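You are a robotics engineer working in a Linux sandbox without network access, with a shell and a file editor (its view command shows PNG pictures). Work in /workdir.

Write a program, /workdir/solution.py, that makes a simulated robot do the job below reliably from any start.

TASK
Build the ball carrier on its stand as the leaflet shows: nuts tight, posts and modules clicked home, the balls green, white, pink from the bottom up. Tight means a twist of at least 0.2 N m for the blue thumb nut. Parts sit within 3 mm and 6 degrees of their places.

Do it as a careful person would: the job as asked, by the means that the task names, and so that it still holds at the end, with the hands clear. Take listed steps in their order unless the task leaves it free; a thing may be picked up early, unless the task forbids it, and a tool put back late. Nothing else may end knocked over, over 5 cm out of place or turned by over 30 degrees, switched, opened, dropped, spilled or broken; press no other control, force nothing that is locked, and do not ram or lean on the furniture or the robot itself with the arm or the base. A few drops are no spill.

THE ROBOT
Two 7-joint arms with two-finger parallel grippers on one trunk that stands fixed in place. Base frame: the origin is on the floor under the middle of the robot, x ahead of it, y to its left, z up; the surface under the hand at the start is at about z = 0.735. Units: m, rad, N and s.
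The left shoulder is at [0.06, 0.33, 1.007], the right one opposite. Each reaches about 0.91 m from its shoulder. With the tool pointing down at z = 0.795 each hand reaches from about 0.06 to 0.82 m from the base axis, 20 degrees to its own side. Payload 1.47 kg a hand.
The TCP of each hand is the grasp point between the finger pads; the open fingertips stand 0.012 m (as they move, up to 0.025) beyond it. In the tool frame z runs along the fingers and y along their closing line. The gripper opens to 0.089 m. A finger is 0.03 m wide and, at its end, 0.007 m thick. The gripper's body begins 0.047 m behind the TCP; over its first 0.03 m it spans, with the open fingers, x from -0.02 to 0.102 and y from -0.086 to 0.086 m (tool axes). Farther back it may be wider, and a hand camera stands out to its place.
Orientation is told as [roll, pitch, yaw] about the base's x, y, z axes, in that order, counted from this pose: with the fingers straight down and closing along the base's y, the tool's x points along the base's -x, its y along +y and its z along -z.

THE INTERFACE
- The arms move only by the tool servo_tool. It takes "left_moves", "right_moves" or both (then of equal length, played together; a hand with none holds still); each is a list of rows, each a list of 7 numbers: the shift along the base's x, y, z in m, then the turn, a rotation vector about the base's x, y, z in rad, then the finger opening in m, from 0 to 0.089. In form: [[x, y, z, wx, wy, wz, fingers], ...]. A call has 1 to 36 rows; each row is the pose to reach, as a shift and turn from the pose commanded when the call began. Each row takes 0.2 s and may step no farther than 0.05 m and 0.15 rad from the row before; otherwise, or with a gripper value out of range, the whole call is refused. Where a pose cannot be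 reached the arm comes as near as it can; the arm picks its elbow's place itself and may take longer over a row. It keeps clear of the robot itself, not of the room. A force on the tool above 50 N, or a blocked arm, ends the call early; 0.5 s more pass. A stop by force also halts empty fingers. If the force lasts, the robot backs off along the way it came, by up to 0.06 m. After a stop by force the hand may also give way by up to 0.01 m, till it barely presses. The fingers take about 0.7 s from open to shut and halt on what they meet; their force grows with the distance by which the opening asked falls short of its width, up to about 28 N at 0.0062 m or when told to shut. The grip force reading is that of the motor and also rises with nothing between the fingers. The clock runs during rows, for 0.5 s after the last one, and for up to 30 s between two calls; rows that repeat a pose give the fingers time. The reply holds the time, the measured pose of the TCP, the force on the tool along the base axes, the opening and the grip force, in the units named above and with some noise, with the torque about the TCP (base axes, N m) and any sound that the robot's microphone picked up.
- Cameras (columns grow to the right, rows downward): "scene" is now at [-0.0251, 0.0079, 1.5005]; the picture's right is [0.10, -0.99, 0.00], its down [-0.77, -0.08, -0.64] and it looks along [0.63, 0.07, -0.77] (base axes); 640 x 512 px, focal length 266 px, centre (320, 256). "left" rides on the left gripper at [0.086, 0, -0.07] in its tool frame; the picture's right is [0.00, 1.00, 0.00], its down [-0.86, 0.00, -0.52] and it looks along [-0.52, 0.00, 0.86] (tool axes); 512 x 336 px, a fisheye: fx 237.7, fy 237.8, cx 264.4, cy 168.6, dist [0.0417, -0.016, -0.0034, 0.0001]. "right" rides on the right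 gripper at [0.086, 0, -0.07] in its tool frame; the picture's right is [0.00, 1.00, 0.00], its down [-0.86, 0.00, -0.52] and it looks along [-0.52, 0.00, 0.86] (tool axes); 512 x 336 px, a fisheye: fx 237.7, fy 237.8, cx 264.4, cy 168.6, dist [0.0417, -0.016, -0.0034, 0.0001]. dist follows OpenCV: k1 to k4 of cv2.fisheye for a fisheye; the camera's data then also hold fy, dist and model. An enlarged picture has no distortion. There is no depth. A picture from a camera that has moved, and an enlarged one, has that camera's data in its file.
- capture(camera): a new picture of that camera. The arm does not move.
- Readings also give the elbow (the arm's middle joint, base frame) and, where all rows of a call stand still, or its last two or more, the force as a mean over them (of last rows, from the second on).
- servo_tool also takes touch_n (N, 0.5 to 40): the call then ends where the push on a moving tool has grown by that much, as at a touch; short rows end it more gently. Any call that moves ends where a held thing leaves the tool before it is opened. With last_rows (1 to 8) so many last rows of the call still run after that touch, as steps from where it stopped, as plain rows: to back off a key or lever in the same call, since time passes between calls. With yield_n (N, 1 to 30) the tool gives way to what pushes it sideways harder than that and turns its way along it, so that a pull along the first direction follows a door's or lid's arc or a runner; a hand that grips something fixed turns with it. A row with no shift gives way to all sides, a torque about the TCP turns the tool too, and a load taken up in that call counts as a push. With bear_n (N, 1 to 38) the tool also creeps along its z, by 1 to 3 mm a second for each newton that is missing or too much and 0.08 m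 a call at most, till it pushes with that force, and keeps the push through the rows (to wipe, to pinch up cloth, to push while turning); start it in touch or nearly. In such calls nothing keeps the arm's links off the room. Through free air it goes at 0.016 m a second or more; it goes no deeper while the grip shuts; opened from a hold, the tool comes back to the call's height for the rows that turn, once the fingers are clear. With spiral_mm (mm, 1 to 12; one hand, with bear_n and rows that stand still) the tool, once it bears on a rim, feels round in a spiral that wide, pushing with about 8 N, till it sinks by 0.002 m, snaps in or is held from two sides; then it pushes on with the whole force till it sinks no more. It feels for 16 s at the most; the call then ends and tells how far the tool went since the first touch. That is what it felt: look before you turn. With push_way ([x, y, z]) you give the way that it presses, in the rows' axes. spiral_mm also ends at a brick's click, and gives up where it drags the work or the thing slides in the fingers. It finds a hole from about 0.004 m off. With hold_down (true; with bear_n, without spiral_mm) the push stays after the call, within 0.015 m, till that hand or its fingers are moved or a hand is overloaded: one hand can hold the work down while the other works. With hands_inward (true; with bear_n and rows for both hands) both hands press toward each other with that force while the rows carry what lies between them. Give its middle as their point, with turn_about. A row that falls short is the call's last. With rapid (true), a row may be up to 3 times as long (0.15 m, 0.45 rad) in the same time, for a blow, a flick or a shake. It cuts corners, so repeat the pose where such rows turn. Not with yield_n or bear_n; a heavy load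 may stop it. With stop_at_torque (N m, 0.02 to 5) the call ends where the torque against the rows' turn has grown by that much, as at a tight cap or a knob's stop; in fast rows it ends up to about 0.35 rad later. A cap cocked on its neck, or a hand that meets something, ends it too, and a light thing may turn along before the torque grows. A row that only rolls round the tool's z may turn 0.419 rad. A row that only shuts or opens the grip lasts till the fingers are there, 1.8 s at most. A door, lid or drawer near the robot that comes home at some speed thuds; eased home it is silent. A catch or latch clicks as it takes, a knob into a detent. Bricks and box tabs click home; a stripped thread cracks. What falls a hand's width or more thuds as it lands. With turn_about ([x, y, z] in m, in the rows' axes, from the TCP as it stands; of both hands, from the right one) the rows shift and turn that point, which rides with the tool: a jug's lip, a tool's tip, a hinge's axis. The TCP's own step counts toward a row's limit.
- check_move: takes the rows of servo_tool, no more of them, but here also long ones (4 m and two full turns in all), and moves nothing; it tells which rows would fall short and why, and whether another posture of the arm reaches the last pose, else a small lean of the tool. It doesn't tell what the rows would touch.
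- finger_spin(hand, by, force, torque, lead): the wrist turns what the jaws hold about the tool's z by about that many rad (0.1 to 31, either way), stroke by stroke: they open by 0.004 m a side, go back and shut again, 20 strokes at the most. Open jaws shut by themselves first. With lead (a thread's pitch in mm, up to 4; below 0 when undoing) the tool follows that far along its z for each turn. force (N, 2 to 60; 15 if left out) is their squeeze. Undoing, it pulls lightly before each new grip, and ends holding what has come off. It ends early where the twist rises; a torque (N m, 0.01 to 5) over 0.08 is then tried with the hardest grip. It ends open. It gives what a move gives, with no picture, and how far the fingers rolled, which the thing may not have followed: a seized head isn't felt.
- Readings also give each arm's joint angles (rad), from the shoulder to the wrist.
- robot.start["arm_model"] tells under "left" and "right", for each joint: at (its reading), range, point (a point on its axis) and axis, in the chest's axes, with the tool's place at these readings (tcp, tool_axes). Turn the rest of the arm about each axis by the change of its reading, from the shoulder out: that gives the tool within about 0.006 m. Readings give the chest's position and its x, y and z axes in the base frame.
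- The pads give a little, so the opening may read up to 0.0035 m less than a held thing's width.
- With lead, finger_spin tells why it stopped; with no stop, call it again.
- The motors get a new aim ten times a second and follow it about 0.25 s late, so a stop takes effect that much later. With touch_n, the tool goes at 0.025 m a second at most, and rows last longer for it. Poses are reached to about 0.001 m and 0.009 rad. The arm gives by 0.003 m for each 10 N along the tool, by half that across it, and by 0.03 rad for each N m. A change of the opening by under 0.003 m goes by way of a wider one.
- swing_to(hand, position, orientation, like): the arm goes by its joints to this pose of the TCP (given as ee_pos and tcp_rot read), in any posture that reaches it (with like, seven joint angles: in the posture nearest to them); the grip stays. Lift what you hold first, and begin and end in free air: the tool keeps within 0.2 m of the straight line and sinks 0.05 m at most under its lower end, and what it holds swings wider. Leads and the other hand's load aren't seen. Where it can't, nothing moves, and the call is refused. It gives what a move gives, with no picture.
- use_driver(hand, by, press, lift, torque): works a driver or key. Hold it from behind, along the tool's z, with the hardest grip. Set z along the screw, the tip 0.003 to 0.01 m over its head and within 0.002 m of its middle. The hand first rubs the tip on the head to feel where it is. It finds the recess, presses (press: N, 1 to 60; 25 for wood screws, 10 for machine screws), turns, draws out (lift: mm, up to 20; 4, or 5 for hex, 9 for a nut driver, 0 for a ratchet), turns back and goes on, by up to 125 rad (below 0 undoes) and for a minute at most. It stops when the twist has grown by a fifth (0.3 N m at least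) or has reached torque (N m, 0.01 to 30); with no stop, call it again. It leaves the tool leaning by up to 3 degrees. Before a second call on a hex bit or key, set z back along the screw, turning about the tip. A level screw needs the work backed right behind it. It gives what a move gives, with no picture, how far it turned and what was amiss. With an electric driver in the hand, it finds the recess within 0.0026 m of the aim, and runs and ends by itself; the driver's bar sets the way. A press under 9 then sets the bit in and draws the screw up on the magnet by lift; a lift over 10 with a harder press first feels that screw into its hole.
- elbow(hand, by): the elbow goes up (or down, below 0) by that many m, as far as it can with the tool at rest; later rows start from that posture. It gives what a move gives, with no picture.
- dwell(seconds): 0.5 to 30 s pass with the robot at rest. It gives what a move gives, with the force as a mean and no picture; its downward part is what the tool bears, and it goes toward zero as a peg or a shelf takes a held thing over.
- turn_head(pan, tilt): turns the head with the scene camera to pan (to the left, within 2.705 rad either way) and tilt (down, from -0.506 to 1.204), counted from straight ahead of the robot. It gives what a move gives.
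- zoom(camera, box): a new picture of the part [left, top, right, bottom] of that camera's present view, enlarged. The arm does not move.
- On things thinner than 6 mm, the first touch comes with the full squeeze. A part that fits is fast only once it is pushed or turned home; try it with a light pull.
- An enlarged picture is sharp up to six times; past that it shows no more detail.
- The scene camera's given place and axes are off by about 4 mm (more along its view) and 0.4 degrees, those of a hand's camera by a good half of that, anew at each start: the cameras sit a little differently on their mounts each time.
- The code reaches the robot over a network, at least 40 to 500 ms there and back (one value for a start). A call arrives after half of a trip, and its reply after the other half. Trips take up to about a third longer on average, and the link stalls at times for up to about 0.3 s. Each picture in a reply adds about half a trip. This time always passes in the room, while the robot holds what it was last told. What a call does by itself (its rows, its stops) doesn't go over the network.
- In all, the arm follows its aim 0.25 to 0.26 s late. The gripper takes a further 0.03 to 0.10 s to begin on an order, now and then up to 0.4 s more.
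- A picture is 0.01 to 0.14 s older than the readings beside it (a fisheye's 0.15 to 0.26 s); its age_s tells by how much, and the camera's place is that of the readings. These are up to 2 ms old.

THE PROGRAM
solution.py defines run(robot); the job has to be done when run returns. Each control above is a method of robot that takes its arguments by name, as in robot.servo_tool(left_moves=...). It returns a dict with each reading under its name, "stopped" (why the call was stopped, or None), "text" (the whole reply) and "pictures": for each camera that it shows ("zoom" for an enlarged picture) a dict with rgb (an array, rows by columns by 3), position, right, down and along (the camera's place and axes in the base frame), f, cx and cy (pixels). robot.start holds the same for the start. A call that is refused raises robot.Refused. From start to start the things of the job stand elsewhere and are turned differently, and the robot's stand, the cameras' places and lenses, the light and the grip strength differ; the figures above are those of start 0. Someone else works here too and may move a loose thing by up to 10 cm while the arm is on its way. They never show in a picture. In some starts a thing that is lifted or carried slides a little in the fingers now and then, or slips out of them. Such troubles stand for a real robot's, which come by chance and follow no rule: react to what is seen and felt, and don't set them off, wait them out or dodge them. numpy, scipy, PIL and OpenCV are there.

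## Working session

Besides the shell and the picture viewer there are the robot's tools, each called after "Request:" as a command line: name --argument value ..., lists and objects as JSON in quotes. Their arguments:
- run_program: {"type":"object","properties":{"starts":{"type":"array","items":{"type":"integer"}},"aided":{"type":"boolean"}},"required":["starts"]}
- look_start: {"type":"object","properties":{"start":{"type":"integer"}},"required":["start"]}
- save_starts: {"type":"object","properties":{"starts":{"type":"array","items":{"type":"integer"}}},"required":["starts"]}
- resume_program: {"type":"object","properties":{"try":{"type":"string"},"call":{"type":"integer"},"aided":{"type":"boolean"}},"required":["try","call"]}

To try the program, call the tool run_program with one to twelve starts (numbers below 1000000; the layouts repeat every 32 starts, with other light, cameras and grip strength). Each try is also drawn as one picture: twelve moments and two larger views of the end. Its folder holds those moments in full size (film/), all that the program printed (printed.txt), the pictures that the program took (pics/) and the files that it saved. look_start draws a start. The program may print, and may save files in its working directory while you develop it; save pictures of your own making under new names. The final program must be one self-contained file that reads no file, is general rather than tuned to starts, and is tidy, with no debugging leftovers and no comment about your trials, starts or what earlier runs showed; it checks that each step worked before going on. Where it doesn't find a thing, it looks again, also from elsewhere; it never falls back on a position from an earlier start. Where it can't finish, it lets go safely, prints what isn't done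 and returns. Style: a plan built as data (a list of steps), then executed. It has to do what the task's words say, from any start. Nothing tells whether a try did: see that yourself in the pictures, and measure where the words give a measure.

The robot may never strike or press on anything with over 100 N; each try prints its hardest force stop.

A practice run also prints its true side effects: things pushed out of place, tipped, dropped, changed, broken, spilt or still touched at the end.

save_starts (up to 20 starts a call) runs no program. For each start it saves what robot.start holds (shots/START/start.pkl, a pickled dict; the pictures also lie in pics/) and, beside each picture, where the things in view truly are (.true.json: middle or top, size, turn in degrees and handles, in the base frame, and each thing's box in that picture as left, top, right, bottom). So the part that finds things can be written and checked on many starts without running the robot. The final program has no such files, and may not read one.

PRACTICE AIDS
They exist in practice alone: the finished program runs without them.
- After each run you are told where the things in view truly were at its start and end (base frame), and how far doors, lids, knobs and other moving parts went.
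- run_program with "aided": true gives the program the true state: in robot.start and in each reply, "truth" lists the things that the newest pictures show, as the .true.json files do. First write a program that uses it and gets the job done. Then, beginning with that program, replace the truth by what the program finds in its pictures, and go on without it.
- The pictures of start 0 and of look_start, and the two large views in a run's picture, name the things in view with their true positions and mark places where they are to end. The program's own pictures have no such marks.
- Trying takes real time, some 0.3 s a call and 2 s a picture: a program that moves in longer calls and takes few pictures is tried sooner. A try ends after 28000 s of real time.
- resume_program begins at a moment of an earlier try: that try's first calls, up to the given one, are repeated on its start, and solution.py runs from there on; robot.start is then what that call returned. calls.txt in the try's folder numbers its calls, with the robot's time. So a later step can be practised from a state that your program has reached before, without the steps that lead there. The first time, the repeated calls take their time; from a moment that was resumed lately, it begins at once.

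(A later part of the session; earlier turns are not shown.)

```bash
cd /workdir && cat src/30_vision.py src/35_search.py
```

```text
# ------------------------------------------------------------------ vision

# Warmth (log red/blue) and greenness of each colour, counted from the bench top's own,
# and the range of its brightness as a multiple of the bench top's.
COLOURS = {
    "yellow": (1.30, 0.42, 0.3, 9), "orange": (1.35, 0.02, 0.3, 9), "red": (1.10, -0.40, 0.2, 9),
    "purple": (0.30, -0.43, 0.1, 0.85), "pink": (0.41, -0.31, 0.55, 9),
    "green": (0.25, 0.44, 0.2, 9), "teal": (-0.28, 0.28, 0.15, 9), "blue": (-0.60, -0.03, 0.15, 9),
    "wood": (0.70, 0.06, 0.3, 9), "brass": (0.62, 0.13, 0.3, 9), "cream": (0.26, 0.025, 0.55, 9),
    "white": (0.18, 0.0, 0.6, 9), "pale": (0.19, 0.06, 0.5, 9), "grey": (0.12, 0.05, 0.5, 9),
}
GREEN_WEIGHT = 1.5


class View:
    """A picture, with its camera's pose (right, down, along) corrected for the mount's error."""

    def __init__(self, picture, mount=None, bench=None):
        self.picture = picture
        axes = np.column_stack([picture["right"], picture["down"], picture["along"]])
        self.given = squared(pose(picture["position"], rotation=axes))
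        self.remount(np.eye(4) if mount is None else mount)
        self.rgb = cv2.GaussianBlur(picture["rgb"].astype(np.float32), (0, 0), 0.7) + 8
        self.bench = self.bench_colour() if bench is None else bench
        self.fields = {}
        self.jaws = []

    def remount(self, mount):
        self.frame = self.given @ mount
        self.eye = self.frame[:3, 3]

    def bench_colour(self):
        """The colour of the bench top, which is the bluish part of a wide picture."""
        pixels = self.rgb[::4, ::4].reshape(-1, 3)
        pixels = pixels[pixels.mean(1) > 0.55 * np.percentile(pixels.mean(1), 80)]
        blueness = pixels[:, 2] / pixels[:, 0]
        low, high = np.percentile(blueness, [72, 92])
        return np.median(pixels[(blueness >= low) & (blueness <= high)], axis=0)

    def project(self, points):
        """Pixel coordinates of points in the base frame."""
        picture = self.picture
        local = (points - self.eye) @ self.frame[:3, :3]
        scale = 1 / np.maximum(local[..., 2], 1e-6)
        if picture.get("model") == "fisheye":
            off = np.maximum(length(local[..., :2]), 1e-9)
            angle = np.arctan2(off, local[..., 2])
            scale = angle * np.polyval([*picture["dist"][::-1], 1], angle ** 2) / off
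        focal = [picture["f"], picture.get("fy", picture["f"])]
        return local[..., :2] * scale[..., None] * focal + [picture["cx"], picture["cy"]]

    def shows(self, points, border=2):
        pixels = self.project(points)
        size = np.array(self.rgb.shape[1::-1])
        return np.all((pixels > border) & (pixels < size - border), axis=-1)

    def covered(self, points, others):
        """Which of the points, all at one height, fall on other things that are not far below them."""
        mask = np.zeros(self.rgb.shape[:2], np.uint8)
        for shape, frame in others:
            for solid in shape.solids:
                skin = apply(frame, solid_skin(solid, max(solid.half) / 3))
                if not solid.bore and skin[:, 2].max() > points[..., 2].min() - 0.012 and self.shows(skin).any():
                    cv2.fillConvexPoly(mask, cv2.convexHull(self.project(skin).astype(np.int32)), 1)
        return cv2.remap(mask, self.project(points).astype(np.float32), None, cv2.INTER_NEAREST) > 0

    @cached_property
    def bench_top(self):
        """A mask of the bench top, with all that lies on it."""
        _, labels, stats, _ = cv2.connectedComponentsWithStats((self.field("bench", 3) > 0.7).astype(np.uint8))
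        large = 1 + np.flatnonzero(stats[1:, cv2.CC_STAT_AREA] > 0.01 * labels.size)
        mask = np.zeros(labels.shape, np.uint8)
        if len(large):
            cv2.fillConvexPoly(mask, cv2.convexHull(cv2.findNonZero(np.isin(labels, large).astype(np.uint8))), 1)
        return cv2.dilate(mask, np.ones((9, 9)))

    def over_bench(self, points):
        return cv2.remap(self.bench_top, self.project(points).astype(np.float32), None, cv2.INTER_NEAREST) > 0

    def pixel_size(self, point):
        return length(point - self.eye) / self.picture["f"]

    def field(self, colour, blur=0):
        """How much each pixel looks like the colour, from 0 to 1."""
        if (colour, blur) not in self.fields:
            self.fields[colour, blur] = (cv2.GaussianBlur(self.field(colour), (0, 0), blur) if blur
                                         else likeness(self.rgb / self.bench, colour))
        return self.fields[colour, blur]

    def sample(self, colours, points, blur=0):
        """The fields' values at the points, whose first axis goes with the colours."""
        pixels = (self.project(points) - 0.5).astype(np.float32).reshape(len(points), -1, 2)
        values = np.zeros(pixels.shape[:2], np.float32)
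        for colour in set(colours):
            rows = colours == colour
            values[rows] = cv2.remap(self.field(colour, blur), pixels[rows], None,
                                     cv2.INTER_LINEAR, borderMode=cv2.BORDER_REPLICATE)
        return values.reshape(points.shape[:-1])


def likeness(relative, colour):
    if colour.startswith("not "):
        return 1 - likeness(relative, colour[4:])
    bright = relative.mean(-1)
    red, green, blue = np.moveaxis(np.log(relative), -1, 0)
    warm, greenish = red - blue, GREEN_WEIGHT * (green - (red + blue) / 2)
    if colour == "bench":
        return ((np.hypot(warm, greenish) < 0.11) & (bright > 0.5)).astype(np.float32)
    if colour == "dark":
        return (np.clip((0.85 - bright) / 0.55, 0, 1)
                * np.clip((0.55 - np.hypot(warm, greenish)) / 0.2, 0, 1)).astype(np.float32)
    a, b, darkest, brightest = COLOURS[colour]
    b *= GREEN_WEIGHT
    strength = np.hypot(a, b)
    along = (warm * a + greenish * b) / strength
    aside = (warm * b - greenish * a) / (0.3 * np.maximum(along, strength) + 0.03)
    result = np.clip(along / strength, 0, 1) * np.exp(-aside ** 4)
    result *= np.clip((1.45 * strength + 0.15 - along) / 0.1, 0, 1)
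    result *= np.clip((bright - darkest) / 0.1, 0, 1) * np.clip((brightest - bright) / 0.2, 0, 1)
    return result.astype(np.float32)


def outline(view, shape, frame, others=()):
    """Points, outward normals and colours of the edges of a shape that a view should show."""
    cores, tangents, first, second, rounding, colours, marks = shape.edges
    cores = apply(frame, cores)
    tangents, first, second = (v @ frame[:3, :3].T for v in (tangents, first, second))
    rays = unit(cores - view.eye)
    normals = unit(np.cross(tangents, rays))
    normals *= np.sign(dot(normals, np.where(marks[:, None], second, first + second)))[:, None]
    normals = unit(normals - rays * (rounding / length(cores - view.eye))[:, None])
    points = cores + rounding[:, None] * normals
    keep = np.where(marks, dot(first, rays) < -0.2, dot(first, rays) * dot(second, rays) < 0)
    keep &= view.shows(points, 5)
    points, normals, rays, colours, marks = (v[keep] for v in (points, normals, rays, colours, marks))
    beside = points + np.where(marks[:, None], -1.5 * rays, 0.8 * normals) * MM
    keep = shape.struck(frame, beside, -rays) < 0
    behind = shape.struck(frame, beside, rays)
    keep &= marks | (behind < 0) | (shape.solid_colours[behind] != colours)
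    for other, other_frame in [*others, *view.jaws]:
        keep[keep] = other.struck(other_frame, (beside - 2 * MM * rays)[keep], -rays[keep]) < 0
    return points[keep], normals[keep], colours[keep]


def edge_offsets(view, points, normals, colours, reach):
    """How far along each normal the colour ends in the picture, and how clearly."""
    step = max(0.7 * view.pixel_size(points.mean(0)), 0.1 * MM)
    count = int(reach / step) + 2
    gap = max(2, int(round(0.35 * MM / step)))
    offsets = np.arange(-count - gap, count + gap + 1) * step
    values = view.sample(colours, points[:, None] + offsets[:, None] * normals[:, None])
    drops = sum(values[:, gap - k:-gap - k] - np.roll(values, -k, 1)[:, gap:-gap]
                for k in range(1, gap + 1)) / gap
    offsets = offsets[gap:-gap]
    best = np.argmax(drops * (1 - 0.4 * (offsets / offsets[-1]) ** 2), axis=1)
    inner = np.clip(best, 1, len(offsets) - 2)
    before, peak, after = (drops[np.arange(len(points)), inner + k] for k in (-1, 0, 1))
    shift = np.clip((before - after) / np.minimum(2 * (before - 2 * peak + after), -1e-6), -1, 1)
    return offsets[inner] + shift * step, np.clip((peak - 0.06) / 0.12, 0, 1) * (best == inner)


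def robust_step(jacobian, offsets, weights, scale, spread_of, away):
    """Least squares that ignores outliers, with each unknown held to its prior by spread_of."""
    prior = np.diag((0.3 * MM / np.asarray(spread_of)) ** 2)
    step = np.zeros(len(prior))
    for widen in (3, 2, 1.4, 1, 1):
        trust = weights * np.clip(1 - ((offsets - jacobian @ step) / (scale * widen)) ** 2, 0, 1) ** 2
        step = np.linalg.solve(jacobian.T @ (trust[:, None] * jacobian) + prior,
                               jacobian.T @ (trust * offsets) - prior @ away)
    return step


LYING = (1, 1, 1e-5, 1e-5, 1e-5, 1)      # how freely a fit may shift and turn a thing


def fit(views, shape, start, freedom=LYING, others=(), reaches=(3, 2, 1.2, 1.2), axes=np.eye(3)):
    """Refine a pose against the views' edges. Gives it with the share of edges that agree.

    freedom holds the spread allowed along and about the given axes.
    """
    frame, away = start, np.zeros(6)
    for reach in reaches:
        rows, offsets, weights, tolerance = [], [], [], 0.5 * MM
        for view in views:
            points, normals, colours = outline(view, shape, frame, others)
            if len(points):
                found, clear = edge_offsets(view, points, normals, colours, reach * MM)
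                rows.append(np.hstack([normals @ axes, np.cross(points - frame[:3, 3], normals) @ axes]))
                offsets.append(found)
                weights.append(clear)
                tolerance = max(tolerance, view.pixel_size(frame[:3, 3]))
        if sum(map(len, rows)) < 12:
            return start, 0.0
        rows, offsets, weights = map(np.concatenate, (rows, offsets, weights))
        step = robust_step(rows, offsets, weights, max(reach * MM / 2, tolerance), freedom, away)
        frame, away = moved(frame, axes @ step[:3], axes @ step[3:]), away + step
    return frame, float(np.mean(weights * (np.abs(offsets - rows @ step) < tolerance)))


def match(view, shape, guess, shift, yaws=(0.0,), others=(), grain=None):
    """Try a shape at shifts and yaws round a guess; gives the best pose and its score."""
    grain = grain or max(shift / 9, 1.3 * view.pixel_size(guess[:3, 3]))
    blur = round(0.6 * grain / view.pixel_size(guess[:3, 3]) * 2) / 2
    line = np.arange(-np.ceil(shift / grain), np.ceil(shift / grain) + 1) * grain
    shifts = np.stack(np.meshgrid(line, line, [0.0]), -1).reshape(-1, 3)
    best = guess, 0.0
    for yaw in yaws:
        frame = moved(guess, rotation_vector=UP * yaw)
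        points, normals, colours = outline(view, shape, frame, others)
        if len(points) < 12:
            continue
        few = slice(None, None, len(points) // 160 + 1)
        points, normals, colours = points[few, None] + shifts, normals[few, None], colours[few]
        drops = (view.sample(colours, points - grain * normals, blur)
                 - view.sample(colours, points + grain * normals, blur))
        scores = np.clip(drops, -0.2, 0.5).mean(0) * 2
        if scores.max() > best[1]:
            best = moved(frame, shifts[scores.argmax()]), float(scores.max())
    return best


def calibrate(views, shape, start, others=()):
    """The error of a camera's mount, from views of one level thing from several sides."""
    mount, frame, away = np.eye(4), start, np.zeros(9)
    spread_of = [1, 1, 1] + [5 * MM] * 3 + [0.01] * 3
    own = [fit([view], shape, match(view, shape, start, 9 * MM, np.radians([-2, 0, 2]), others)[0],
               (1, 1, 3 * MM, 1e-5, 1e-5, 1), others)[0] for view in views]
    for stage in range(5):
        rows, offsets, weights = [], [], []
        for view, own_frame in zip(views, own):
            seen_at = own_frame if stage == 0 else frame
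            points, normals, colours = outline(view, shape, seen_at, others)
            found, clear = edge_offsets(view, points, normals, colours, 1.2 * MM)
            modelled = apply(frame @ inverse(seen_at), points)
            axes = view.frame[:3, :3]
            rows.append(np.hstack([normals[:, :2], np.cross(points - frame[:3, 3], normals)[:, 2:],
                                   -normals @ axes, -np.cross(points - view.eye, normals) @ axes]))
            offsets.append(found + dot(points - modelled, normals))
            weights.append(clear)
        rows, offsets, weights = map(np.concatenate, (rows, offsets, weights))
        step = robust_step(rows, offsets, weights, (6 if stage == 0 else 0.6) * MM, spread_of, away)
        frame, away = moved(frame, [*step[:2], 0], UP * step[2]), away + step
        mount = mount @ pose(step[3:6], rotation=turn(step[6:]))
        for view in views:
            view.remount(mount)
    return mount, frame, float(np.mean(weights * (np.abs(offsets - rows @ step) < 0.5 * MM)))
def stitched(left, right):
    """One picture from two overlapping enlargements of the same view."""
    offset = left["cx"] - right["cx"]
    height, width = left["rgb"].shape[:2]
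    rgb = cv2.warpAffine(right["rgb"].astype(np.float32), np.float32([[1, 0, offset], [0, 1, 0]]),
                         (int(width + offset), height), flags=cv2.INTER_CUBIC)
    overlap = slice(int(offset) + 2, width)
    rgb *= left["rgb"][:, overlap].mean() / rgb[:, overlap].mean()
    seam = int(width + offset) // 2
    rgb[:, :seam] = left["rgb"][:, :seam]
    return dict(left, rgb=np.clip(rgb, 0, 255))


def level_grid(centre, half_spans, grain):
    xs, ys = (np.arange(-int(half / grain), int(half / grain) + 1) * grain for half in half_spans)
    return centre + np.stack(np.meshgrid(xs, ys, [0.0], indexing="ij"), -1)[:, :, 0]


def stencils(view, shape, frame, grain):
    """For each colour, where a shape shows it and where it should end, on the level of its middle."""
    patch = level_grid(apply(frame, shape.middle), [1.3 * shape.radius + 4 * grain] * 2, grain)
    rays = unit(patch - view.eye).reshape(-1, 3)
    struck = shape.struck(frame, np.broadcast_to(view.eye, rays.shape), rays).reshape(patch.shape[:2])
    insides = {colour: (struck >= 0) & (shape.solid_colours[struck] == colour)
               for colour in set(shape.solid_colours) if colour and not colour.startswith("not ")}
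    rims = {colour: (cv2.dilate(inside.astype(np.uint8), np.ones((7, 7))) > 0) & (struck < 0)
            for colour, inside in insides.items()}
    inner, outer = (max(1, sum(mask.sum() for mask in masks.values())) for masks in (insides, rims))
    return {colour: (insides[colour] / inner - 0.8 * rims[colour] / outer).astype(np.float32)
            for colour in insides}


def search(view, name, centre, half_spans, others=(), count=5, bounded=True):
    """The likeliest poses of a thing lying in an area, best first, each with a score from 0 to 1.

    A bounded search leaves out what lies beyond the bench top's edges.
    """
    shape, folds = SHAPES[name], FOLDS.get(name, 0)
    grain = float(np.clip(shape.radius / 14, 2 * MM, 8 * MM))
    centre = np.array([*centre[:2], TABLE_Z])
    grid = level_grid(centre + UP * shape.middle[2], half_spans, grain)
    open_to_view = view.shows(grid) & ~view.covered(grid, others)
    if bounded:
        open_to_view &= view.over_bench(grid - UP * shape.middle[2])
    pitch = np.pi / (8 if shape.radius < 0.06 else 20)
    yaws = np.arange(0, 2 * np.pi / folds, pitch) if folds else [0.0]
    fields, scores = {}, []
    for yaw in yaws:
        total = 0
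        for colour, stencil in stencils(view, shape, pose(centre, yaw), grain).items():
            if colour not in fields:
                fields[colour] = view.sample(np.full(len(grid), colour), grid, 1) * open_to_view
            total = total + cv2.filter2D(fields[colour], -1, stencil, borderType=cv2.BORDER_CONSTANT)
        scores.append(total)
    best_yaw, scores = np.argmax(scores, 0), np.max(scores, 0)
    peaks = np.argwhere((scores >= cv2.dilate(scores, np.ones((11, 11)))) & (scores > 0.12))
    found = []
    for cell in sorted(map(tuple, peaks), key=lambda cell: -scores[cell])[:count]:
        tries = []
        for yaw in yaws[best_yaw[cell]] + np.array([0, np.pi] if folds == 1 else [0]):
            guess = pose(grid[cell] - turn(UP * yaw) @ shape.middle, yaw)
            tries.append(locate(view, LOOKS.get(name, name), guess, 4 * grain, pitch, others))
        frame, share = max(tries, key=lambda tried: tried[1])
        found.append((frame, float(np.sqrt(share * scores[cell]))))
    return sorted(found, key=lambda one: -one[1])


def locate(view, name, guess, shift, angle, others=(), freedom=LYING):
    """The pose of a thing that lies within that shift and angle of a guess, and how well it fits."""
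    shape = SHAPES[name]
    yaws = angle * spread(1, 1, 5) if name in FOLDS else [0]
    guess = match(view, shape, guess, shift, yaws, others)[0]
    reach = max(view.pixel_size(guess[:3, 3]) / MM, 0.8)
    return fit([view], shape, guess, freedom, others, np.array([3.5, 2.2, 1.5, 1.5]) * reach)
```

```bash
cd /workdir && cat src/40_arm.py src/50_world.py src/60_plan.py
```

```text
# -------------------------------------------------------------------- arms

POINTING_DOWN = np.diag([-1.0, 1.0, -1.0])
CAMERA = pose([0.086, 0.0, -0.07], rotation=np.array(
    [[0.0, -0.8557, -0.5174], [1.0, 0.0, 0.0], [0.0, -0.5174, 0.8557]]))
OPEN = 0.089
FINGER_HALF = 15                            # half a finger's width, mm
UPPER_ARM, FOREARM, FOREARM_RADIUS = 0.2977, 0.3512, 0.06
WRIST_BACK, WRIST_ASIDE = 0.247, 0.076      # the wrist's pivot, from the TCP
FOREARM_KINK = 0.2225                       # between the forearm and its rolling axis


def tip_reach(opening):
    """How far the fingertips stand beyond the TCP."""
    return float(np.interp(opening, [0.0, 0.014, 0.034, 0.054, 0.07, 0.089],
                           [0.0245, 0.0252, 0.0248, 0.0223, 0.0188, 0.0125]))


@lru_cache(maxsize=None)
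def jaws_shape(opening_mm):
    """The two fingers with their knuckles, in the tool's frame."""
    jaw, tip = opening_mm / 2, tip_reach(opening_mm * MM) / MM
    knuckle = 54 + 0.72 * jaw
    return Shape([block("", (0, side * (jaw + thick / 2), tip - (near + far) / 2), (2 * FINGER_HALF, thick, far - near))
                  for thick, near, far in ((7.5, 0, 4), (10.5, 4, 8), (13, 8, 42)) for side in BOTH]
                 + [block("", (0, side * (jaw + knuckle) / 2, (tip - 128) / 2), (18, knuckle - jaw, tip + 52))
                    for side in BOTH])


PALM = Shape([block("", (0, 0, -62.5), (40, 104, 29), 4)])
HAND_BODY = Shape(PALM.solids + [block("", (-9, 0, -116), (92, 104, 78), 8), rod("", (0, 0, -222), 88, 134),
                                 block("", (92, 0, -81), (28, 28, 28)), block("", (65, 0, -108), (70, 26, 46))])


@lru_cache(maxsize=None)
def hand_shape(opening_mm):
    """The whole gripper with its camera and the wrist."""
    return Shape(jaws_shape(opening_mm).solids + HAND_BODY.solids)


def tool_axes(yaw, lean=(0, 0, 0)):
    """The axes of a tool that points down at this yaw and is then leant by a rotation vector."""
    return turn(lean) @ turn(UP * yaw) @ POINTING_DOWN


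def yaw_and_lean(tool):
    axis = np.cross(-UP, tool[:3, 2])
    lean = unit(axis) * np.arctan2(length(axis), -tool[2, 2])
    return yaw_of(turn(-lean) @ tool[:3, :3] @ POINTING_DOWN), lean


def backed(tool, distance):
    """The tool drawn back along its own axis."""
    return moved(tool, -distance * tool[:3, 2])


def glide(start, end, step=0.04, angle=0.12):
    """Poses on the straight, shortest way from start (left out) to end."""
    shift, twist = end[:3, 3] - start[:3, 3], turn_between(start, end)
    count = int(max(length(shift) / step, length(twist) / angle)) + 1
    return [moved(start, shift * k / count, twist * k / count) for k in range(1, count + 1)]


@dataclass
class Posture:
    elbow: np.ndarray
    wrist: np.ndarray
    slack: float        # how much farther the arm could stretch
    bend: float         # between forearm and tool; the wrist is singular at 0
    roll: float         # of the last joint; it ends just short of 0 and of a full turn

    def workable(self, slack=0.006, roll=0.2):
        return (self.slack > slack and self.slack < 0.47 and 0.22 < self.bend < 2.4
                and roll < self.roll < 2 * np.pi - roll)


class Arm:
    """One arm with its gripper and camera."""

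    def __init__(self, link, side):
        self.link, self.side = link, side
        self.sign = 1 if side == "left" else -1
        self.shoulder = np.array([0.06, self.sign * 0.33, 1.007])
        self.aim = self.tool
        self.opening, self.parked = OPEN, False
        self.shunned = []       # poses of the tool at which something went wrong
        self.mount = np.eye(4)
        self.bench = View(link.robot.start["pictures"][side]).bench
        self.lens = link.robot.start["pictures"][side]

    def reading(self, name):
        return np.array(self.link.readings[f"{self.side}_{name}"])

    @property
    def tool(self):
        axes = Rotation.from_euler("xyz", self.reading("tcp_rot")).as_matrix() @ POINTING_DOWN
        return pose(self.reading("ee_pos"), rotation=axes)

    @property
    def width(self):
        return float(self.reading("gripper_width"))

    def bearing(self, point):
        return np.arctan2(*(point - self.shoulder)[1::-1])

    def posture(self, tool):
        """How the arm stands, elbow up, with the tool at that pose."""
        axis = tool[:3, 2]
        forearm = unit(self.shoulder - tool[:3, 3]) * [1, 1, 0]
        for _ in range(4):
            aside = unit(forearm - axis * (forearm @ axis))
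            wrist = tool[:3, 3] - WRIST_BACK * axis + WRIST_ASIDE * aside
            span = length(self.shoulder - wrist)
            inward = (self.shoulder - wrist) / span
            upward = unit(UP - inward * inward[2])
            rise = np.arccos(np.clip((span ** 2 + FOREARM ** 2 - UPPER_ARM ** 2) / (2 * span * FOREARM), -1, 1))
            forearm = inward * np.cos(rise + FOREARM_KINK) + upward * np.sin(rise + FOREARM_KINK)
        elbow = wrist + FOREARM * (inward * np.cos(rise) + upward * np.sin(rise))
        bend = np.arccos(np.clip(-forearm @ axis, -1, 1))
        if np.cross(forearm, axis) @ np.cross(inward, upward) > 0:
            bend = -bend
        roll = np.arctan2(aside @ tool[:3, 1], aside @ tool[:3, 0]) % (2 * np.pi)
        return Posture(elbow, wrist, UPPER_ARM + FOREARM - span, bend, roll)

    def sweep(self, start, end, roll=None):
        """Poses from start (left out) to end that turn the wrist the way its end stops allow."""
        (yaw0, lean0), (yaw1, lean1) = yaw_and_lean(start), yaw_and_lean(end)
        roll = self.posture(start).roll if roll is None else roll
        expected = (self.posture(end).roll - roll + self.bearing(end[:3, 3]) - self.bearing(start[:3, 3]))
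        twist = expected + wrap(yaw1 - yaw0 - expected)
        shift = end[:3, 3] - start[:3, 3]
        count = int(max(length(shift) / 0.035, (abs(twist) + length(lean1 - lean0)) / 0.13)) + 1
        return [pose(start[:3, 3] + shift * t, rotation=tool_axes(yaw0 + twist * t, lean0 + (lean1 - lean0) * t))
                for t in np.arange(1, count + 1) / count]

    @property
    def roll(self):
        return np.pi + self.sign * self.reading("joint angles")[6]

    @property
    def twisted(self):
        """Whether the elbow has wandered far to the side."""
        return abs(self.reading("joint angles")[2]) > 1.0

    def follow(self, poses, still=0, **options):
        """Lead the tool through the poses. Gives None, or why it stopped short."""
        poses = list(poses) + [poses[-1]] * still
        while poses:
            rows, line = [], [self.aim]
            for target in poses[:36]:
                twist = turn_between(self.aim, target)
                if rows and length(twist) > 2.9:
                    break
                rows.append([*map(float, target[:3, 3] - self.aim[:3, 3]), *map(float, twist), self.opening])
                line.append(target)
            reply = self.link.call("servo_tool", **{f"{self.side}_moves": rows}, **options)
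            trouble = reply["stopped"] or ("out of reach" if "out of reach" in reply["text"] else None)
            self.aim = self.tool if trouble or "bear_n" in options else line[-1]
            if "lies on the row's line" in reply["text"]:
                self.aim = min((at for start, end in zip(line, line[1:]) for at in [start, *glide(start, end, 0.5 * MM)]),
                               key=lambda at: length(at[:3, 3] - self.aim[:3, 3]))
            if trouble:
                return trouble
            poses = poses[len(rows):]
        return None

    def slide(self, target, step=0.03, still=0, **options):
        return self.follow(glide(self.aim, target, step), still, **options)

    def swing(self, tool):
        """Go by the joints to a pose in free air, with the elbow up. Tells whether that worked."""
        posture = self.posture(tool)
        like = [-self.sign * self.bearing(posture.wrist), 0, 0, 1.7, 0, 1.4, self.sign * (posture.roll - np.pi)]
        angles = Rotation.from_matrix(tool[:3, :3] @ POINTING_DOWN).as_euler("xyz")
        try:
            self.link.call("swing_to", hand=self.side, position=tool[:3, 3].tolist(),
                           orientation=angles.tolist(), like=[float(angle) for angle in like])
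        except self.link.robot.Refused as refusal:
            log("refused", refusal)
            return False
        there = length(self.tool[:3, 3] - tool[:3, 3]) < 2.5 * MM and length(turn_between(self.tool, tool)) < 0.015
        self.aim = tool if there else self.tool
        return there

    def set_fingers(self, opening, rows=1):
        self.opening = float(np.clip(opening, 0.0, OPEN))
        return self.follow([self.aim] * rows)

    def look(self, points, border=8):
        """An enlarged view of the points through this arm's camera."""
        camera = self.tool @ CAMERA
        lens = dict(self.lens, position=camera[:3, 3], right=camera[:3, 0], down=camera[:3, 1], along=camera[:3, 2])
        pixels = View(lens, bench=self.bench).project(points)
        view = View(self.link.zoom(self.side, pixels, border, self.lens), self.mount, self.bench)
        view.jaws = [(jaws_shape(round(self.width / MM)), self.tool), (PALM, self.tool)]
        return view


class Link:
    """The robot's controls, with the newest readings and sounds."""

    def __init__(self, robot):
        self.robot = robot
        self.readings = robot.start
        self.sounds = []

    def call(self, control, **arguments):
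        reply = getattr(self.robot, control)(**arguments)
        if "left_ee_pos" in reply:
            self.readings = reply
        for line in reply["text"].splitlines():
            if line.startswith("heard:"):
                self.sounds += re.findall("snap|pop|thud|crack", line)
        return reply

    def zoom(self, camera, pixels, border, lens):
        """An enlarged picture of the box round these pixels."""
        size = np.array(lens["rgb"].shape[1::-1])
        middle = np.clip((pixels.min(0) + pixels.max(0)) / 2, 24, size - 24)
        half = np.maximum((pixels.max(0) - pixels.min(0)) / 2 + border, 40)
        box = [*np.maximum(middle - half, 0), *np.minimum(middle + half, size)]
        return self.call("zoom", camera=camera, box=[int(v) for v in box])["pictures"]["zoom"]
# ------------------------------------------------------- world and planning

LOOK_BACK = 0.07        # how far before a grasp the hand stops to look
LIFT = 0.03             # how far a part goes straight up before it travels
LET_GO = 0.007          # how much the jaws open to leave a part
MARGIN = 0.018          # what a travelling hand keeps from everything
CRUISE_Z = 0.8          # nothing travels lower
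CHEAP = 0.1             # costs that differ by less count as the same


class Trouble(Exception):
    """A move went wrong; it can be tried again after a fresh look round."""


@dataclass(eq=False)
class Thing:
    name: str
    frame: np.ndarray
    state: str = "loose"        # or "fixed", "held", "lost", "built"

    @property
    def shape(self):
        return SHAPES[self.name]

    @property
    def middle(self):
        return apply(self.frame, self.shape.middle)

    @property
    def skin(self):
        return apply(self.frame, self.shape.skin)


class World:
    """What is known to stand on the bench."""

    def __init__(self):
        self.things = []

    def named(self, name, state=None):
        return [thing for thing in self.things if thing.name == name and state in (None, thing.state)]

    def one(self, name):
        return self.named(name)[0]

    def standing(self, *left_out):
        return [thing for thing in self.things if thing.state not in ("held", "lost") and thing not in left_out]

    def others(self, *left_out):
        return [(thing.shape, thing.frame) for thing in self.standing(*left_out)]

    def cloud(self, *left_out):
        return np.vstack([np.zeros((0, 3))] + [thing.skin for thing in self.standing(*left_out)])


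@dataclass
class Grasp:
    tool: np.ndarray        # in the part's frame
    width: float
    kind: tuple             # grasps of one kind differ only by a symmetry of the part
    lean: float             # of the part in the hand, degrees
    cost: float
    reach: float            # how far the fingers go in from where they could first meet the part


@lru_cache(maxsize=None)
def grasps_of(name):
    """All the ways to take a part, cheapest first."""
    result = []
    for rank, grip in enumerate(GRIPS[name]):
        for yaw, roll, lean in product(grip.yaws, grip.rolls, (0, -10, 10, -20, 20, -30, 30, -42, 42)):
            axes = tool_axes(np.radians(yaw)) @ turn(np.radians([roll, 0, 0])) @ turn(np.radians([0, lean, 0]))
            slope, steep = abs(axes[2, 0]), -axes[2, 2]
            too_low = grip.floor - (grip.middle[2] - grip.depth * steep - FINGER_HALF * slope)
            aside = np.clip(too_low / max(slope, 1e-6), 0, 9) * (slope > 1e-6)
            depth = grip.depth - max(0, too_low - aside * slope) / steep
            shift = axes @ [aside * np.sign(axes[2, 0]), 0, depth - tip_reach(grip.width * MM) / MM]
            kind = (rank, yaw % (360 // FOLDS[name]) if name in FOLDS else 0, roll * (name != "wheelset"), lean)
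            result.append(Grasp(pose((grip.middle + shift) * MM, rotation=axes), grip.width * MM,
                                () if name.endswith("ball") else kind, lean,
                                0.4 * rank + (lean / 16) ** 2 + (roll / 22) ** 2,
                                (depth + FINGER_HALF * slope - grip.middle[2]) * MM + SHAPES[name].high[2]))
    return sorted(result, key=lambda grasp: grasp.cost)


def lowest(shape, frame):
    """How high above the bench a shape begins."""
    return apply(frame, shape.hull)[:, 2].min() - TABLE_Z


def clearance(arm, tool, opening, cloud, load=None, enough=0.02):
    """How far the hand, the forearm and a load (its shape and pose in the hand) keep from a cloud."""
    gap = hand_shape(round(opening / MM)).gap(tool, cloud, min(enough, lowest(HAND_BODY, tool)))
    if load:
        gap = load[0].gap(tool @ load[1], cloud, gap) if gap > 0 else gap
    posture = arm.posture(tool)
    tall = cloud[cloud[:, 2] > posture.wrist[2] - 0.09] - posture.wrist
    forearm = unit(posture.elbow - posture.wrist)
    beside = tall - np.clip(tall @ forearm, 0, FOREARM)[:, None] * forearm
    return min(gap, length(beside).min(initial=1) - FOREARM_RADIUS)


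def around(cloud, point):
    """The part of a cloud that a hand working at the point could meet."""
    return cloud[length(cloud[:, :2] - point[:2]) < 0.15 + 1.5 * (cloud[:, 2] - TABLE_Z)]


def strain(arm, tools):
    """A cost for how near the arm comes to its limits at these poses; infinite beyond them."""
    postures = [arm.posture(tool) for tool in tools]
    other_arm = min(length((point - arm.shoulder * [1, -1, 1])[:2]) for point in (tools[0][:3, 3], postures[0].wrist))
    if other_arm < 0.27 or not all(posture.workable() for posture in postures):
        return np.inf
    failures = sum(length(tools[0][:3, 3] - tool[:3, 3]) < 0.03 and length(turn_between(tools[0], tool)) < 0.4
                   for tool in arm.shunned)
    return 2 * failures + max(max(0, 1 - posture.slack / 0.035) ** 2 * 3 + max(0, abs(posture.roll - np.pi) - 2.3) * 2
                              + max(0, 0.45 - posture.bend) * 5 for posture in postures)


def crowding(gap):
    return (max(0, 6 * MM - gap) / (2.5 * MM)) ** 2


def blindness(tool, point, cloud):
    """A cost for what stands in the hand camera's line of sight to a point."""
    line = apply(tool, CAMERA[:3, 3]) - point
    tall = cloud[cloud[:, 2] > point[2] + 0.04] - point
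    beside = tall - np.clip(tall @ line / (line @ line), 0, 1)[:, None] * line
    return 1 - length(beside).min(initial=0.012) / 0.012


def pick_cost(arm, thing, grasp, cloud):
    """The cost of taking a thing in that way, and the opening with which to come down on it."""
    tool = thing.frame @ grasp.tool
    lifted = moved(tool, UP * LIFT)
    cost = strain(arm, [tool, backed(tool, LOOK_BACK), lifted])
    if cost == np.inf or hand_shape(round(grasp.width / MM) + 5).gap(tool, thing.skin, MM) < 0:
        return np.inf, None
    if any(thing.shape.gap(moved(thing.frame, UP * rise), cloud, MM) < 0 for rise in (0.015, LIFT)):
        return np.inf, None
    cost += blindness(backed(tool, LOOK_BACK), thing.frame[:3, 3], cloud)
    best = np.inf, None
    for spare in (14 * MM, 8 * MM):
        opening = grasp.width + spare
        if clearance(arm, tool, opening, cloud, enough=2 * MM) > 1.2 * MM:
            gap = min(clearance(arm, at, opening, cloud, enough=6 * MM)
                      for at in (backed(tool, 5 * MM), backed(tool, 0.03), backed(tool, LOOK_BACK), lifted))
            if gap > 1.5 * MM:
                best = min(best, (cost + crowding(min(gap, spare / 2)), opening))
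            if gap >= 6 * MM:
                break
    return best


def place_cost(arm, grasp, berth, cloud):
    """The cost of bringing a part, held in that way, down to a berth."""
    tool = berth.frame @ grasp.tool
    hover = moved(tool, UP * berth.hover)
    if berth.spun and grasp.lean:
        return np.inf
    cost = strain(arm, [tool, hover, backed(tool, LOOK_BACK)])
    opening = grasp.width + LET_GO
    if cost == np.inf or clearance(arm, tool, opening, cloud, enough=MM) < 0.5 * MM:
        return np.inf
    poses = [moved(tool, UP * 5 * MM), hover, backed(tool, 0.025), backed(tool, LOOK_BACK)]
    poses += [moved(poses[0], rotation_vector=UP * yaw) for yaw in np.arange(1, 8 * berth.spun) * np.pi / 4]
    gap = min(clearance(arm, at, opening, cloud, enough=6 * MM) for at in poses)
    return cost + crowding(gap) + 2.5 * blindness(hover, berth.frame[:3, 3], cloud) if gap > MM else np.inf


@dataclass
class Berth:
    """Where a part is let go, and from how far above it comes down."""
    frame: np.ndarray
    hover: float = 0.03
    spun: bool = False


@dataclass
class Move:
    arm: Arm
    thing: Thing
    pick: Grasp
    opening: float
    place: Grasp
    cost: float


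def best_move(arms, thing, berth, cloud, bound=np.inf):
    """The cheapest way for one hand to take a thing and, if a berth is given, bring it there."""
    best, places = None, {}
    round_thing = around(cloud, thing.middle)
    for pick, arm in product(grasps_of(thing.name), arms):
        if pick.cost + places.get((arm, pick.kind), [0])[0] >= bound - CHEAP:
            continue
        cost, opening = pick_cost(arm, thing, pick, round_thing)
        if pick.cost + cost < bound:
            if (arm, pick.kind) not in places:
                places[arm, pick.kind] = best_place(arm, thing.name, pick.kind, berth, cloud) if berth else (0, None)
            total = pick.cost + cost + places[arm, pick.kind][0]
            if total < bound:
                best, bound = Move(arm, thing, pick, opening, places[arm, pick.kind][1], total), total
    return best


def best_place(arm, name, kind, berth, cloud):
    best, cloud = (np.inf, None), around(cloud, berth.frame[:3, 3])
    for grasp in grasps_of(name):
        if grasp.kind == kind and grasp.cost < best[0] - CHEAP:
            best = min(best, (grasp.cost + place_cost(arm, grasp, berth, cloud), grasp), key=lambda one: one[0])
    return best


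def raised(arm, tool, height):
    """The tool lifted to at least that height, and drawn in as far as the arm's reach asks for."""
    tool = moved(tool, UP * max(0, height - tool[2, 3]))
    inward = unit((arm.shoulder - tool[:3, 3]) * [1, 1, 0])
    for _ in range(30):
        if arm.posture(tool).slack > 0.005:
            break
        tool = moved(tool, 0.01 * inward)
    return tool


def route(arm, start, goal, roll, opening, cloud, load=None):
    """Poses that lead up from start, across and down to goal as low as is safe, or None."""
    ends = [clearance(arm, end, opening, cloud, load, MARGIN) for end in (start, goal)]
    best, least = None, 0.6 * MARGIN
    hanging = max(end[2, 3] - TABLE_Z - lowest(load[0], end @ load[1]) for end in (start, goal)) if load else 0
    for height in np.arange(max(min(start[2, 3], goal[2, 3]), CRUISE_Z + max(hanging, 0.025)), 1.3, 0.035):
        first, last = raised(arm, start, height), raised(arm, goal, height)
        legs = [glide(start, first, 0.02), arm.sweep(first, last, roll), glide(last, goal, 0.02)]
        spare = np.inf
        for leg, allowance in ((1, 0), (0, MARGIN - ends[0]), (2, MARGIN - ends[1])):
            for tool in legs[leg]:
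                if spare < least or not arm.posture(tool).workable(0, -1):
                    spare = -np.inf
                    break
                spare = min(spare, clearance(arm, tool, opening, cloud, load, MARGIN) + allowance)
        if spare > least:
            best, least = legs[0] + [first] + legs[1] + [last] + legs[2], spare
        if least > 0.9 * MARGIN:
            break
    return best
# -------------------------------------------------------------------- plan

@dataclass(frozen=True)
class Step:
    """One part of the leaflet; measures are in mm."""
    part: str
    base: str           # the thing that it is aimed at
    place: tuple        # in the base's frame
    joint: str          # "rest", "click", "thread" or "fall"
    entry: float        # how far above its place it first meets the carrier
    release: float = 0  # how far above its place it is let go

    def target(self, world):
        """The part's final pose, whether or not its base is in place yet."""
        base = world.one(self.base)
        frame = base.frame if base.state in ("fixed", "built") else PLAN[turn_of(self.base)].target(world)
        return frame @ pose(np.multiply(self.place, MM))

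    def berth(self, world):
        return Berth(moved(self.target(world), UP * self.release * MM),
                     (self.entry - self.release + 14) * MM, self.joint == "thread")


PLAN = [
    Step("chassis", "stand", (0, 0, 22), "rest", 9),
    *[Step("wheelset", "chassis", (x, 0, -11.5), "fall", 11, 5) for x in AXLES_X],
    Step("deck", "chassis", (0, 0, 24), "rest", 22),
    *[Step("nut", "deck", (x, 0, 10), "thread", 11.6) for x in STUDS_X],
    Step("headlamp", "deck", (-116, 0, 10), "click", 6),
    Step("motor", "deck", (110, 0, 10), "click", 6),
    Step("battery", "deck", (38, 0, 10), "click", 6),
    Step("receiver", "deck", (38, 0, 34), "click", 6),
    *[Step("post", "deck", (RACK_X + x, y, 10), "click", 9.5) for x, y in SQUARE],
    Step("teal frame", "deck", (RACK_X, 0, 80), "fall", 105, 45),
    Step("purple frame", "deck", (RACK_X, 0, 162), "fall", 23, 5),
    Step("green ball", "deck", (RACK_X, 0, 10), "fall", 160, 149),
    Step("white ball", "deck", (RACK_X, 0, 62), "fall", 108, 97),
    Step("pink ball", "deck", (RACK_X, 0, 114), "fall", 56, 45),
    Step("cross", "deck", (RACK_X, 0, 172), "fall", 13, 5),
]


def turn_of(name):
    """The index of the last step that takes a part of that name."""
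    return max(index for index, step in enumerate(PLAN) if step.part == name)
```

```bash
cd /workdir && cat src/70_eyes.py src/90_build.py
```

```text
# ------------------------------------------------------------------ looking

WORK_AREA = np.array([[0.24, -0.5], [0.92, 0.66]])
FIXTURES = ("post holder", "ball tray", "wheel tray")
SWING_Z = 1.1                                # the tool is above all things, even if it dips
SURE = 0.55                                  # a search's score that leaves no doubt
LEAST_SHARE = {"chassis": 0.35, "battery": 0.72}     # of its edges, that a part shows from close by
PROPPED = (1, 1, 6 * MM, 0.04, 0.04, 1)      # the freedom of a thing that may lie on a tray


class Mover:
    """Takes the hands from place to place, one at a time and clear of all that is known."""

    def __init__(self, link, world):
        self.link, self.world = link, world
        self.arms = [Arm(link, side) for side in ("left", "right")]

    def travel(self, arm, goal, load=None):
        for other in self.arms:
            if other is not arm:
                self.park(other)
        if load is None and (arm.parked or arm.twisted):
            self.swing(arm, raised(arm, goal, SWING_Z))
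        arm.parked = False
        self.lead(arm, goal, load)

    def lead(self, arm, goal, load=None):
        path = route(arm, arm.aim, goal, arm.roll, max(arm.opening, arm.width), self.world.cloud(), load)
        if path is None:
            raise Trouble("no clear way for the hand")
        stop = arm.follow(path, still=1)
        if stop and (stop != "out of reach" or length(arm.tool[:3, 3] - goal[:3, 3]) > 0.01):
            raise Trouble(stop)

    def swing(self, arm, goal):
        """Take an empty hand up above all things, and there into a fresh posture."""
        if arm.aim[2, 3] < SWING_Z - 0.01:
            top = raised(arm, arm.aim, SWING_Z)
            arm.follow(route(arm, arm.aim, top, arm.roll, arm.width, self.world.cloud())
                       or glide(arm.aim, backed(arm.aim, LOOK_BACK)) + glide(backed(arm.aim, LOOK_BACK), top))
        return arm.tool[2, 3] > SWING_Z - 0.02 and arm.swing(goal)

    def park(self, arm):
        """Take an arm out of the way and out of the head's view."""
        goal = pose([0.27, arm.sign * 0.54, SWING_Z], rotation=tool_axes(arm.sign * 2.6))
        if not arm.parked and not self.swing(arm, goal):
            self.lead(arm, goal)
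        arm.parked = True

    def vantage(self, arms, point, distance, yaws=np.arange(0, 360, 30)):
        """A hand and its pose for a steep look at the point; the yaws count from the arm's bearing."""
        best, cloud = (np.inf, None, None), around(self.world.cloud(), point)
        ray = np.array([-0.375, 0, 0.927])
        for lean, yaw, arm in product((0, 20, -20, 40, -40), yaws, arms):
            axes = tool_axes(arm.bearing(point) + np.radians(yaw)) @ turn([0, np.radians(lean), 0])
            tool = pose(point - axes @ (CAMERA[:3, 3] + distance * ray), rotation=axes)
            cost = (lean / 25) ** 2 + 10 * (1 + (axes @ ray)[2]) + strain(arm, [tool]) + 0.3 * arm.parked
            if cost < best[0] and clearance(arm, tool, OPEN, cloud) > MARGIN:
                best = cost, arm, tool
        return best[1:]


class Lookout:
    """Keeps the world up to date by the head's camera and the hands'."""

    def __init__(self, link, world, mover):
        self.link, self.world, self.mover = link, world, mover
        self.mount = np.eye(4)
        self.lens = self.view = None

    def overview(self):
        """The whole work area from the head, with the arms out of the way."""
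        for arm in self.mover.arms:
            self.mover.park(arm)
        if self.lens is None:
            self.link.call("turn_head", pan=0.08, tilt=0.9)
            self.lens = self.link.call("capture", camera="scene")["pictures"]["scene"]
        corners = View(self.lens).project(np.array([[x, y, TABLE_Z] for x, y in product(*WORK_AREA.T)]))
        (left, top), (right, bottom) = corners.min(0).astype(int), corners.max(0).astype(int)
        width = int(0.56 * (right - left))
        top = (top + bottom) // 2 - int(0.45 * width)
        tiles = [self.link.call("zoom", camera="scene", box=[int(x), int(top), int(x + width), int(top + 0.8 * width)])
                 for x in (left, right - width)]
        self.view = View(stitched(*(tile["pictures"]["zoom"] for tile in tiles)), self.mount)
        return self.view

    def peek(self, arms, point, distance, radius, **options):
        """A hand's view of a patch of the bench, or None if no hand gets there."""
        arm, tool = self.mover.vantage(arms, point, distance, **options)
        if arm is None:
            return None
        arm.opening = OPEN
        self.mover.travel(arm, tool)
        return arm.look(point + radius * np.array([[1, 0, 0], [-1, 0, 0], [0, 1, 0], [0, -1, 0]]))

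    def spot(self, view, name, centre, half_spans, least=SURE, itself=None):
        """The pose of a thing of that name in a view, at a place that no other is known to fill."""
        known = self.world.standing(itself)
        for frame, score in search(view, name, centre, half_spans, self.world.others(itself)):
            body = apply(frame, SHAPES[name].skin[::5])
            if score > least and all(other.shape.gap(other.frame, body, MM) > -6 * MM and (
                    other.name != name or length(other.frame[:3, 3] - frame[:3, 3]) > 0.02) for other in known):
                return frame
        return None

    def seek(self, name, itself=None, least=SURE):
        """The pose of a thing: looked for from the head, then by the hands all over the work area."""
        centre, half_spans = WORK_AREA.mean(0), np.ptp(WORK_AREA, axis=0) / 2
        frame = self.spot(self.view, name, centre, half_spans, least, itself)
        if frame is not None:
            return frame
        patches = [np.array([x, y, TABLE_Z]) for x in (0.72, 0.42) for y in (-0.27, 0.05, 0.4)]
        hint = self.spot(self.view, name, centre, half_spans, 0.35, itself)
        for patch in patches if hint is None else [hint[:3, 3], *patches]:
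            view = self.peek(self.mover.arms, patch, 0.36, 0.22)
            frame = view and self.spot(view, name, patch, (0.22, 0.22), SURE, itself)
            if frame is not None:
                return frame
        raise Trouble(f"the {name} is nowhere to be seen")

    def survey(self):
        """Find the fixtures and all the parts, and set the cameras right. Tells that it is through."""
        world, view = self.world, self.overview()
        world.things.clear()
        world.things.append(Thing("stand", self.seek("stand"), "fixed"))
        for aside in (0.01, 0.8):
            guess = pose(world.one("stand").frame[:3, 3] + [0.145, aside, 0])
            frame = locate(view, "leaflet", guess, 0.09, 0.15)[0]
            world.things.append(Thing("leaflet", locate(view, "leaflet", frame, 0.02, 0.04)[0], "fixed"))
        for name in FIXTURES:
            world.things.append(Thing(name, self.seek(name, least=0.47), "fixed"))
        world.things += [Thing("post", world.one("post holder").frame @ pose([x * MM, 0, 0.015])) for x in HOLDER_X]
        unseen = [step.part for step in PLAN if step.part != "post"] + ["gear"]
        for name in sorted(unseen, key=lambda name: name == "white ball"):
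            frame = self.spot(view, name, WORK_AREA.mean(0), np.ptp(WORK_AREA, axis=0) / 2)
            if frame is not None:
                world.things.append(Thing(name, frame, "fixed" if name == "gear" else "loose"))
                unseen.remove(name)
        if "deck" in unseen:
            world.things.append(Thing("deck", self.seek("deck")))
            unseen.remove("deck")
        for arm in self.mover.arms[::-1]:
            self.calibrate_hand(arm)
        self.calibrate_head()
        for name in unseen:
            if name != "gear":
                world.things.append(Thing(name, self.seek(name)))
        return True

    def calibrate_hand(self, arm):
        """Measure how a hand's camera sits, by looking at both ends of the deck from two sides."""
        deck = self.world.one("deck")
        for _ in range(3):
            views = [self.peek([arm], apply(deck.frame, [x, 0, 0.01]), 0.19, 0.085, yaws=yaws)
                     for x, yaws in ((-0.06, (90, 60)), (0.06, (90, 60)), (0.06, (270, 240)), (-0.06, (270, 240)))]
            views = [view for view in views if view]
            if len(views) > 2:
                others = self.world.others(deck)
                start = locate(views[0], "deck", deck.frame, 0.025, 0.05, others)[0]
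                mount, frame, share = calibrate(views, deck.shape, start, others)
                log("calibrated", arm.side, len(views), share, mount[:3, 3] / MM, np.degrees(turn_between(np.eye(4), mount)), frame)
                if share > 0.6:
                    arm.mount = mount
                    return
            self.refresh()
        raise Trouble("a hand's camera could not be set right")

    def calibrate_head(self):
        """Correct the head's camera, and all that it found, by what the hands see of the fixtures."""
        eye, axes = self.view.eye, self.view.frame[:3, :3]
        rows, offsets, measured = [], [], {}
        for thing in map(self.world.one, ("wheel tray", "stand", "post holder")):
            view = self.peek(self.mover.arms, thing.middle, 0.2 if thing.name == "stand" else 0.3, thing.shape.radius + 0.02)
            frame, share = locate(view, thing.name, thing.frame, 0.025, 0.04, self.world.others(thing)) if view else (None, 0)
            log("fixture", thing.name, share, frame, thing.frame)
            if share > 0.4:
                measured[thing] = frame
                for end in (thing.shape.low, thing.shape.high):
                    seen, true = apply(thing.frame, end), apply(frame, end)
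                    for normal in np.linalg.svd([seen - eye])[2][1:]:
                        rows.append(np.hstack([normal @ axes, np.cross(seen - eye, normal) @ axes]))
                        offsets.append((true - seen) @ normal)
        if self.world.one("stand") not in measured:
            raise Trouble("the stand could not be measured")
        step = robust_step(np.array(rows), np.array(offsets), 0.1, 0.03, [4 * MM] * 3 + [0.007] * 3, np.zeros(6))
        change = self.view.frame @ pose(step[:3], rotation=turn(step[3:])) @ inverse(self.view.frame)
        self.mount = self.mount @ pose(step[:3], rotation=turn(step[3:]))
        self.view.remount(self.mount)
        for thing in self.world.things:
            ray = apply(change, thing.middle) - self.view.eye
            shift = self.view.eye + ray * (thing.middle[2] - self.view.eye[2]) / ray[2] - thing.middle
            thing.frame = measured.get(thing, moved(thing.frame, shift, UP * yaw_of(change)))
        for post, x in zip(self.world.named("post"), HOLDER_X):
            post.frame = self.world.one("post holder").frame @ pose([x * MM, 0, 0.015])

    def refresh(self):
        """Check from the head that the loose parts lie where they were; look for those that do not."""
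        view = self.overview()
        for thing in self.world.things:
            if thing.state == "loose" and thing.name != "post" or thing.name == "gear":
                share = locate(view, thing.name, thing.frame, 5 * MM, 0.04, self.world.others(thing))[1]
                if share < 0.45:
                    frame = self.spot(view, thing.name, thing.middle, (0.16, 0.16), SURE, thing)
                    log("doubt", thing.name, share, thing.frame, frame)
                    thing.frame = thing.frame if frame is None else frame
        for thing in self.world.things:
            if thing.state == "lost":
                thing.frame, thing.state = self.seek(thing.name, thing), "loose"
                log("found", thing.name, thing.frame)

    def inspect(self, arm, thing):
        """Measure a loose thing from close by. Tells whether it is there."""
        view = arm.look(apply(thing.frame, thing.shape.hull), 22)
        others = self.world.others(thing)
        if thing.name == "post":
            frame, share = locate(view, "post", thing.frame, 4 * MM, 0, others, (1, 1, MM, 0.02, 0.02, 1e-5))
        elif thing.shape.radius > 0.1:
            frame, share = locate(view, thing.name, thing.frame, 7 * MM, 0.03, others)
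        else:
            found = search(view, thing.name, thing.middle, (thing.shape.radius + 0.02,) * 2, others, 2, False)
            frame, share = found[0] if found else (thing.frame, 0)
            if any(tray.shape.gap(tray.frame, apply(frame, thing.shape.skin), MM) < MM
                   for tray in map(self.world.one, FIXTURES)):
                frame, share = fit([view], thing.shape, frame, PROPPED if thing.name in FOLDS else PROPPED[:3] + (1e-5,) * 3,
                                   others, (4, 3, 2, 1.5, 1.2, 1.2))
        log("inspect", thing.name, share, frame, thing.frame)
        there = share > LEAST_SHARE.get(thing.name, 0.5)
        if there:
            off = yaw_of(frame) - yaw_of(thing.frame)
            same = off - wrap(off, 2 * np.pi / FOLDS[thing.name]) if thing.name in FOLDS else off
            thing.frame = frame @ pose(yaw=-same)
        return there
# ---------------------------------------------------------------- building

MOVES = 16      # the most that one step may take, with all clearing and trying again
TROUBLES = 6    # the most that may go wrong in one step


class Builder:
    """Works through the plan."""

    def __init__(self, robot):
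        self.link, self.world = Link(robot), World()
        self.mover = Mover(self.link, self.world)
        self.lookout = Lookout(self.link, self.world, self.mover)
        self.planner = Planner(self.world, self.mover.arms)
        self.handler = Handler(self.link, self.world, self.mover, self.lookout)

    def persist(self, attempt, *arguments):
        """Repeat an attempt till it tells that it is through; after a trouble, get clear first."""
        troubles, pending = 0, False
        for arm in self.mover.arms:
            arm.shunned.clear()
        for _ in range(MOVES):
            try:
                if pending:
                    self.handler.recover()
                    pending = False
                if attempt(*arguments):
                    return
            except (Trouble, self.link.robot.Refused) as trouble:
                log("TROUBLE", trouble)
                troubles, pending = troubles + 1, True
                if troubles >= TROUBLES:
                    raise Trouble(str(trouble))
        raise Trouble("it took too many moves")

    def advance(self, step):
        """Make the next move toward a step. Tells whether that was its last."""
        self.lookout.refresh()
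        move, spot = self.planner.next_move(step, self.lookout.view)
        log("MOVE", move.thing.name, move.arm.side, move.pick.lean, move.cost, move.thing.frame, "to", spot)
        goal = move.thing.frame @ move.pick.tool
        try:
            hold = self.handler.take(move)
            goal = (step.berth(self.world).frame if spot is None else spot) @ move.place.tool
            if spot is None:
                self.handler.mount(hold, step)
            else:
                self.handler.put_down(hold, spot)
        except (Trouble, self.link.robot.Refused):
            move.arm.shunned.append(goal)
            raise
        return spot is None
```

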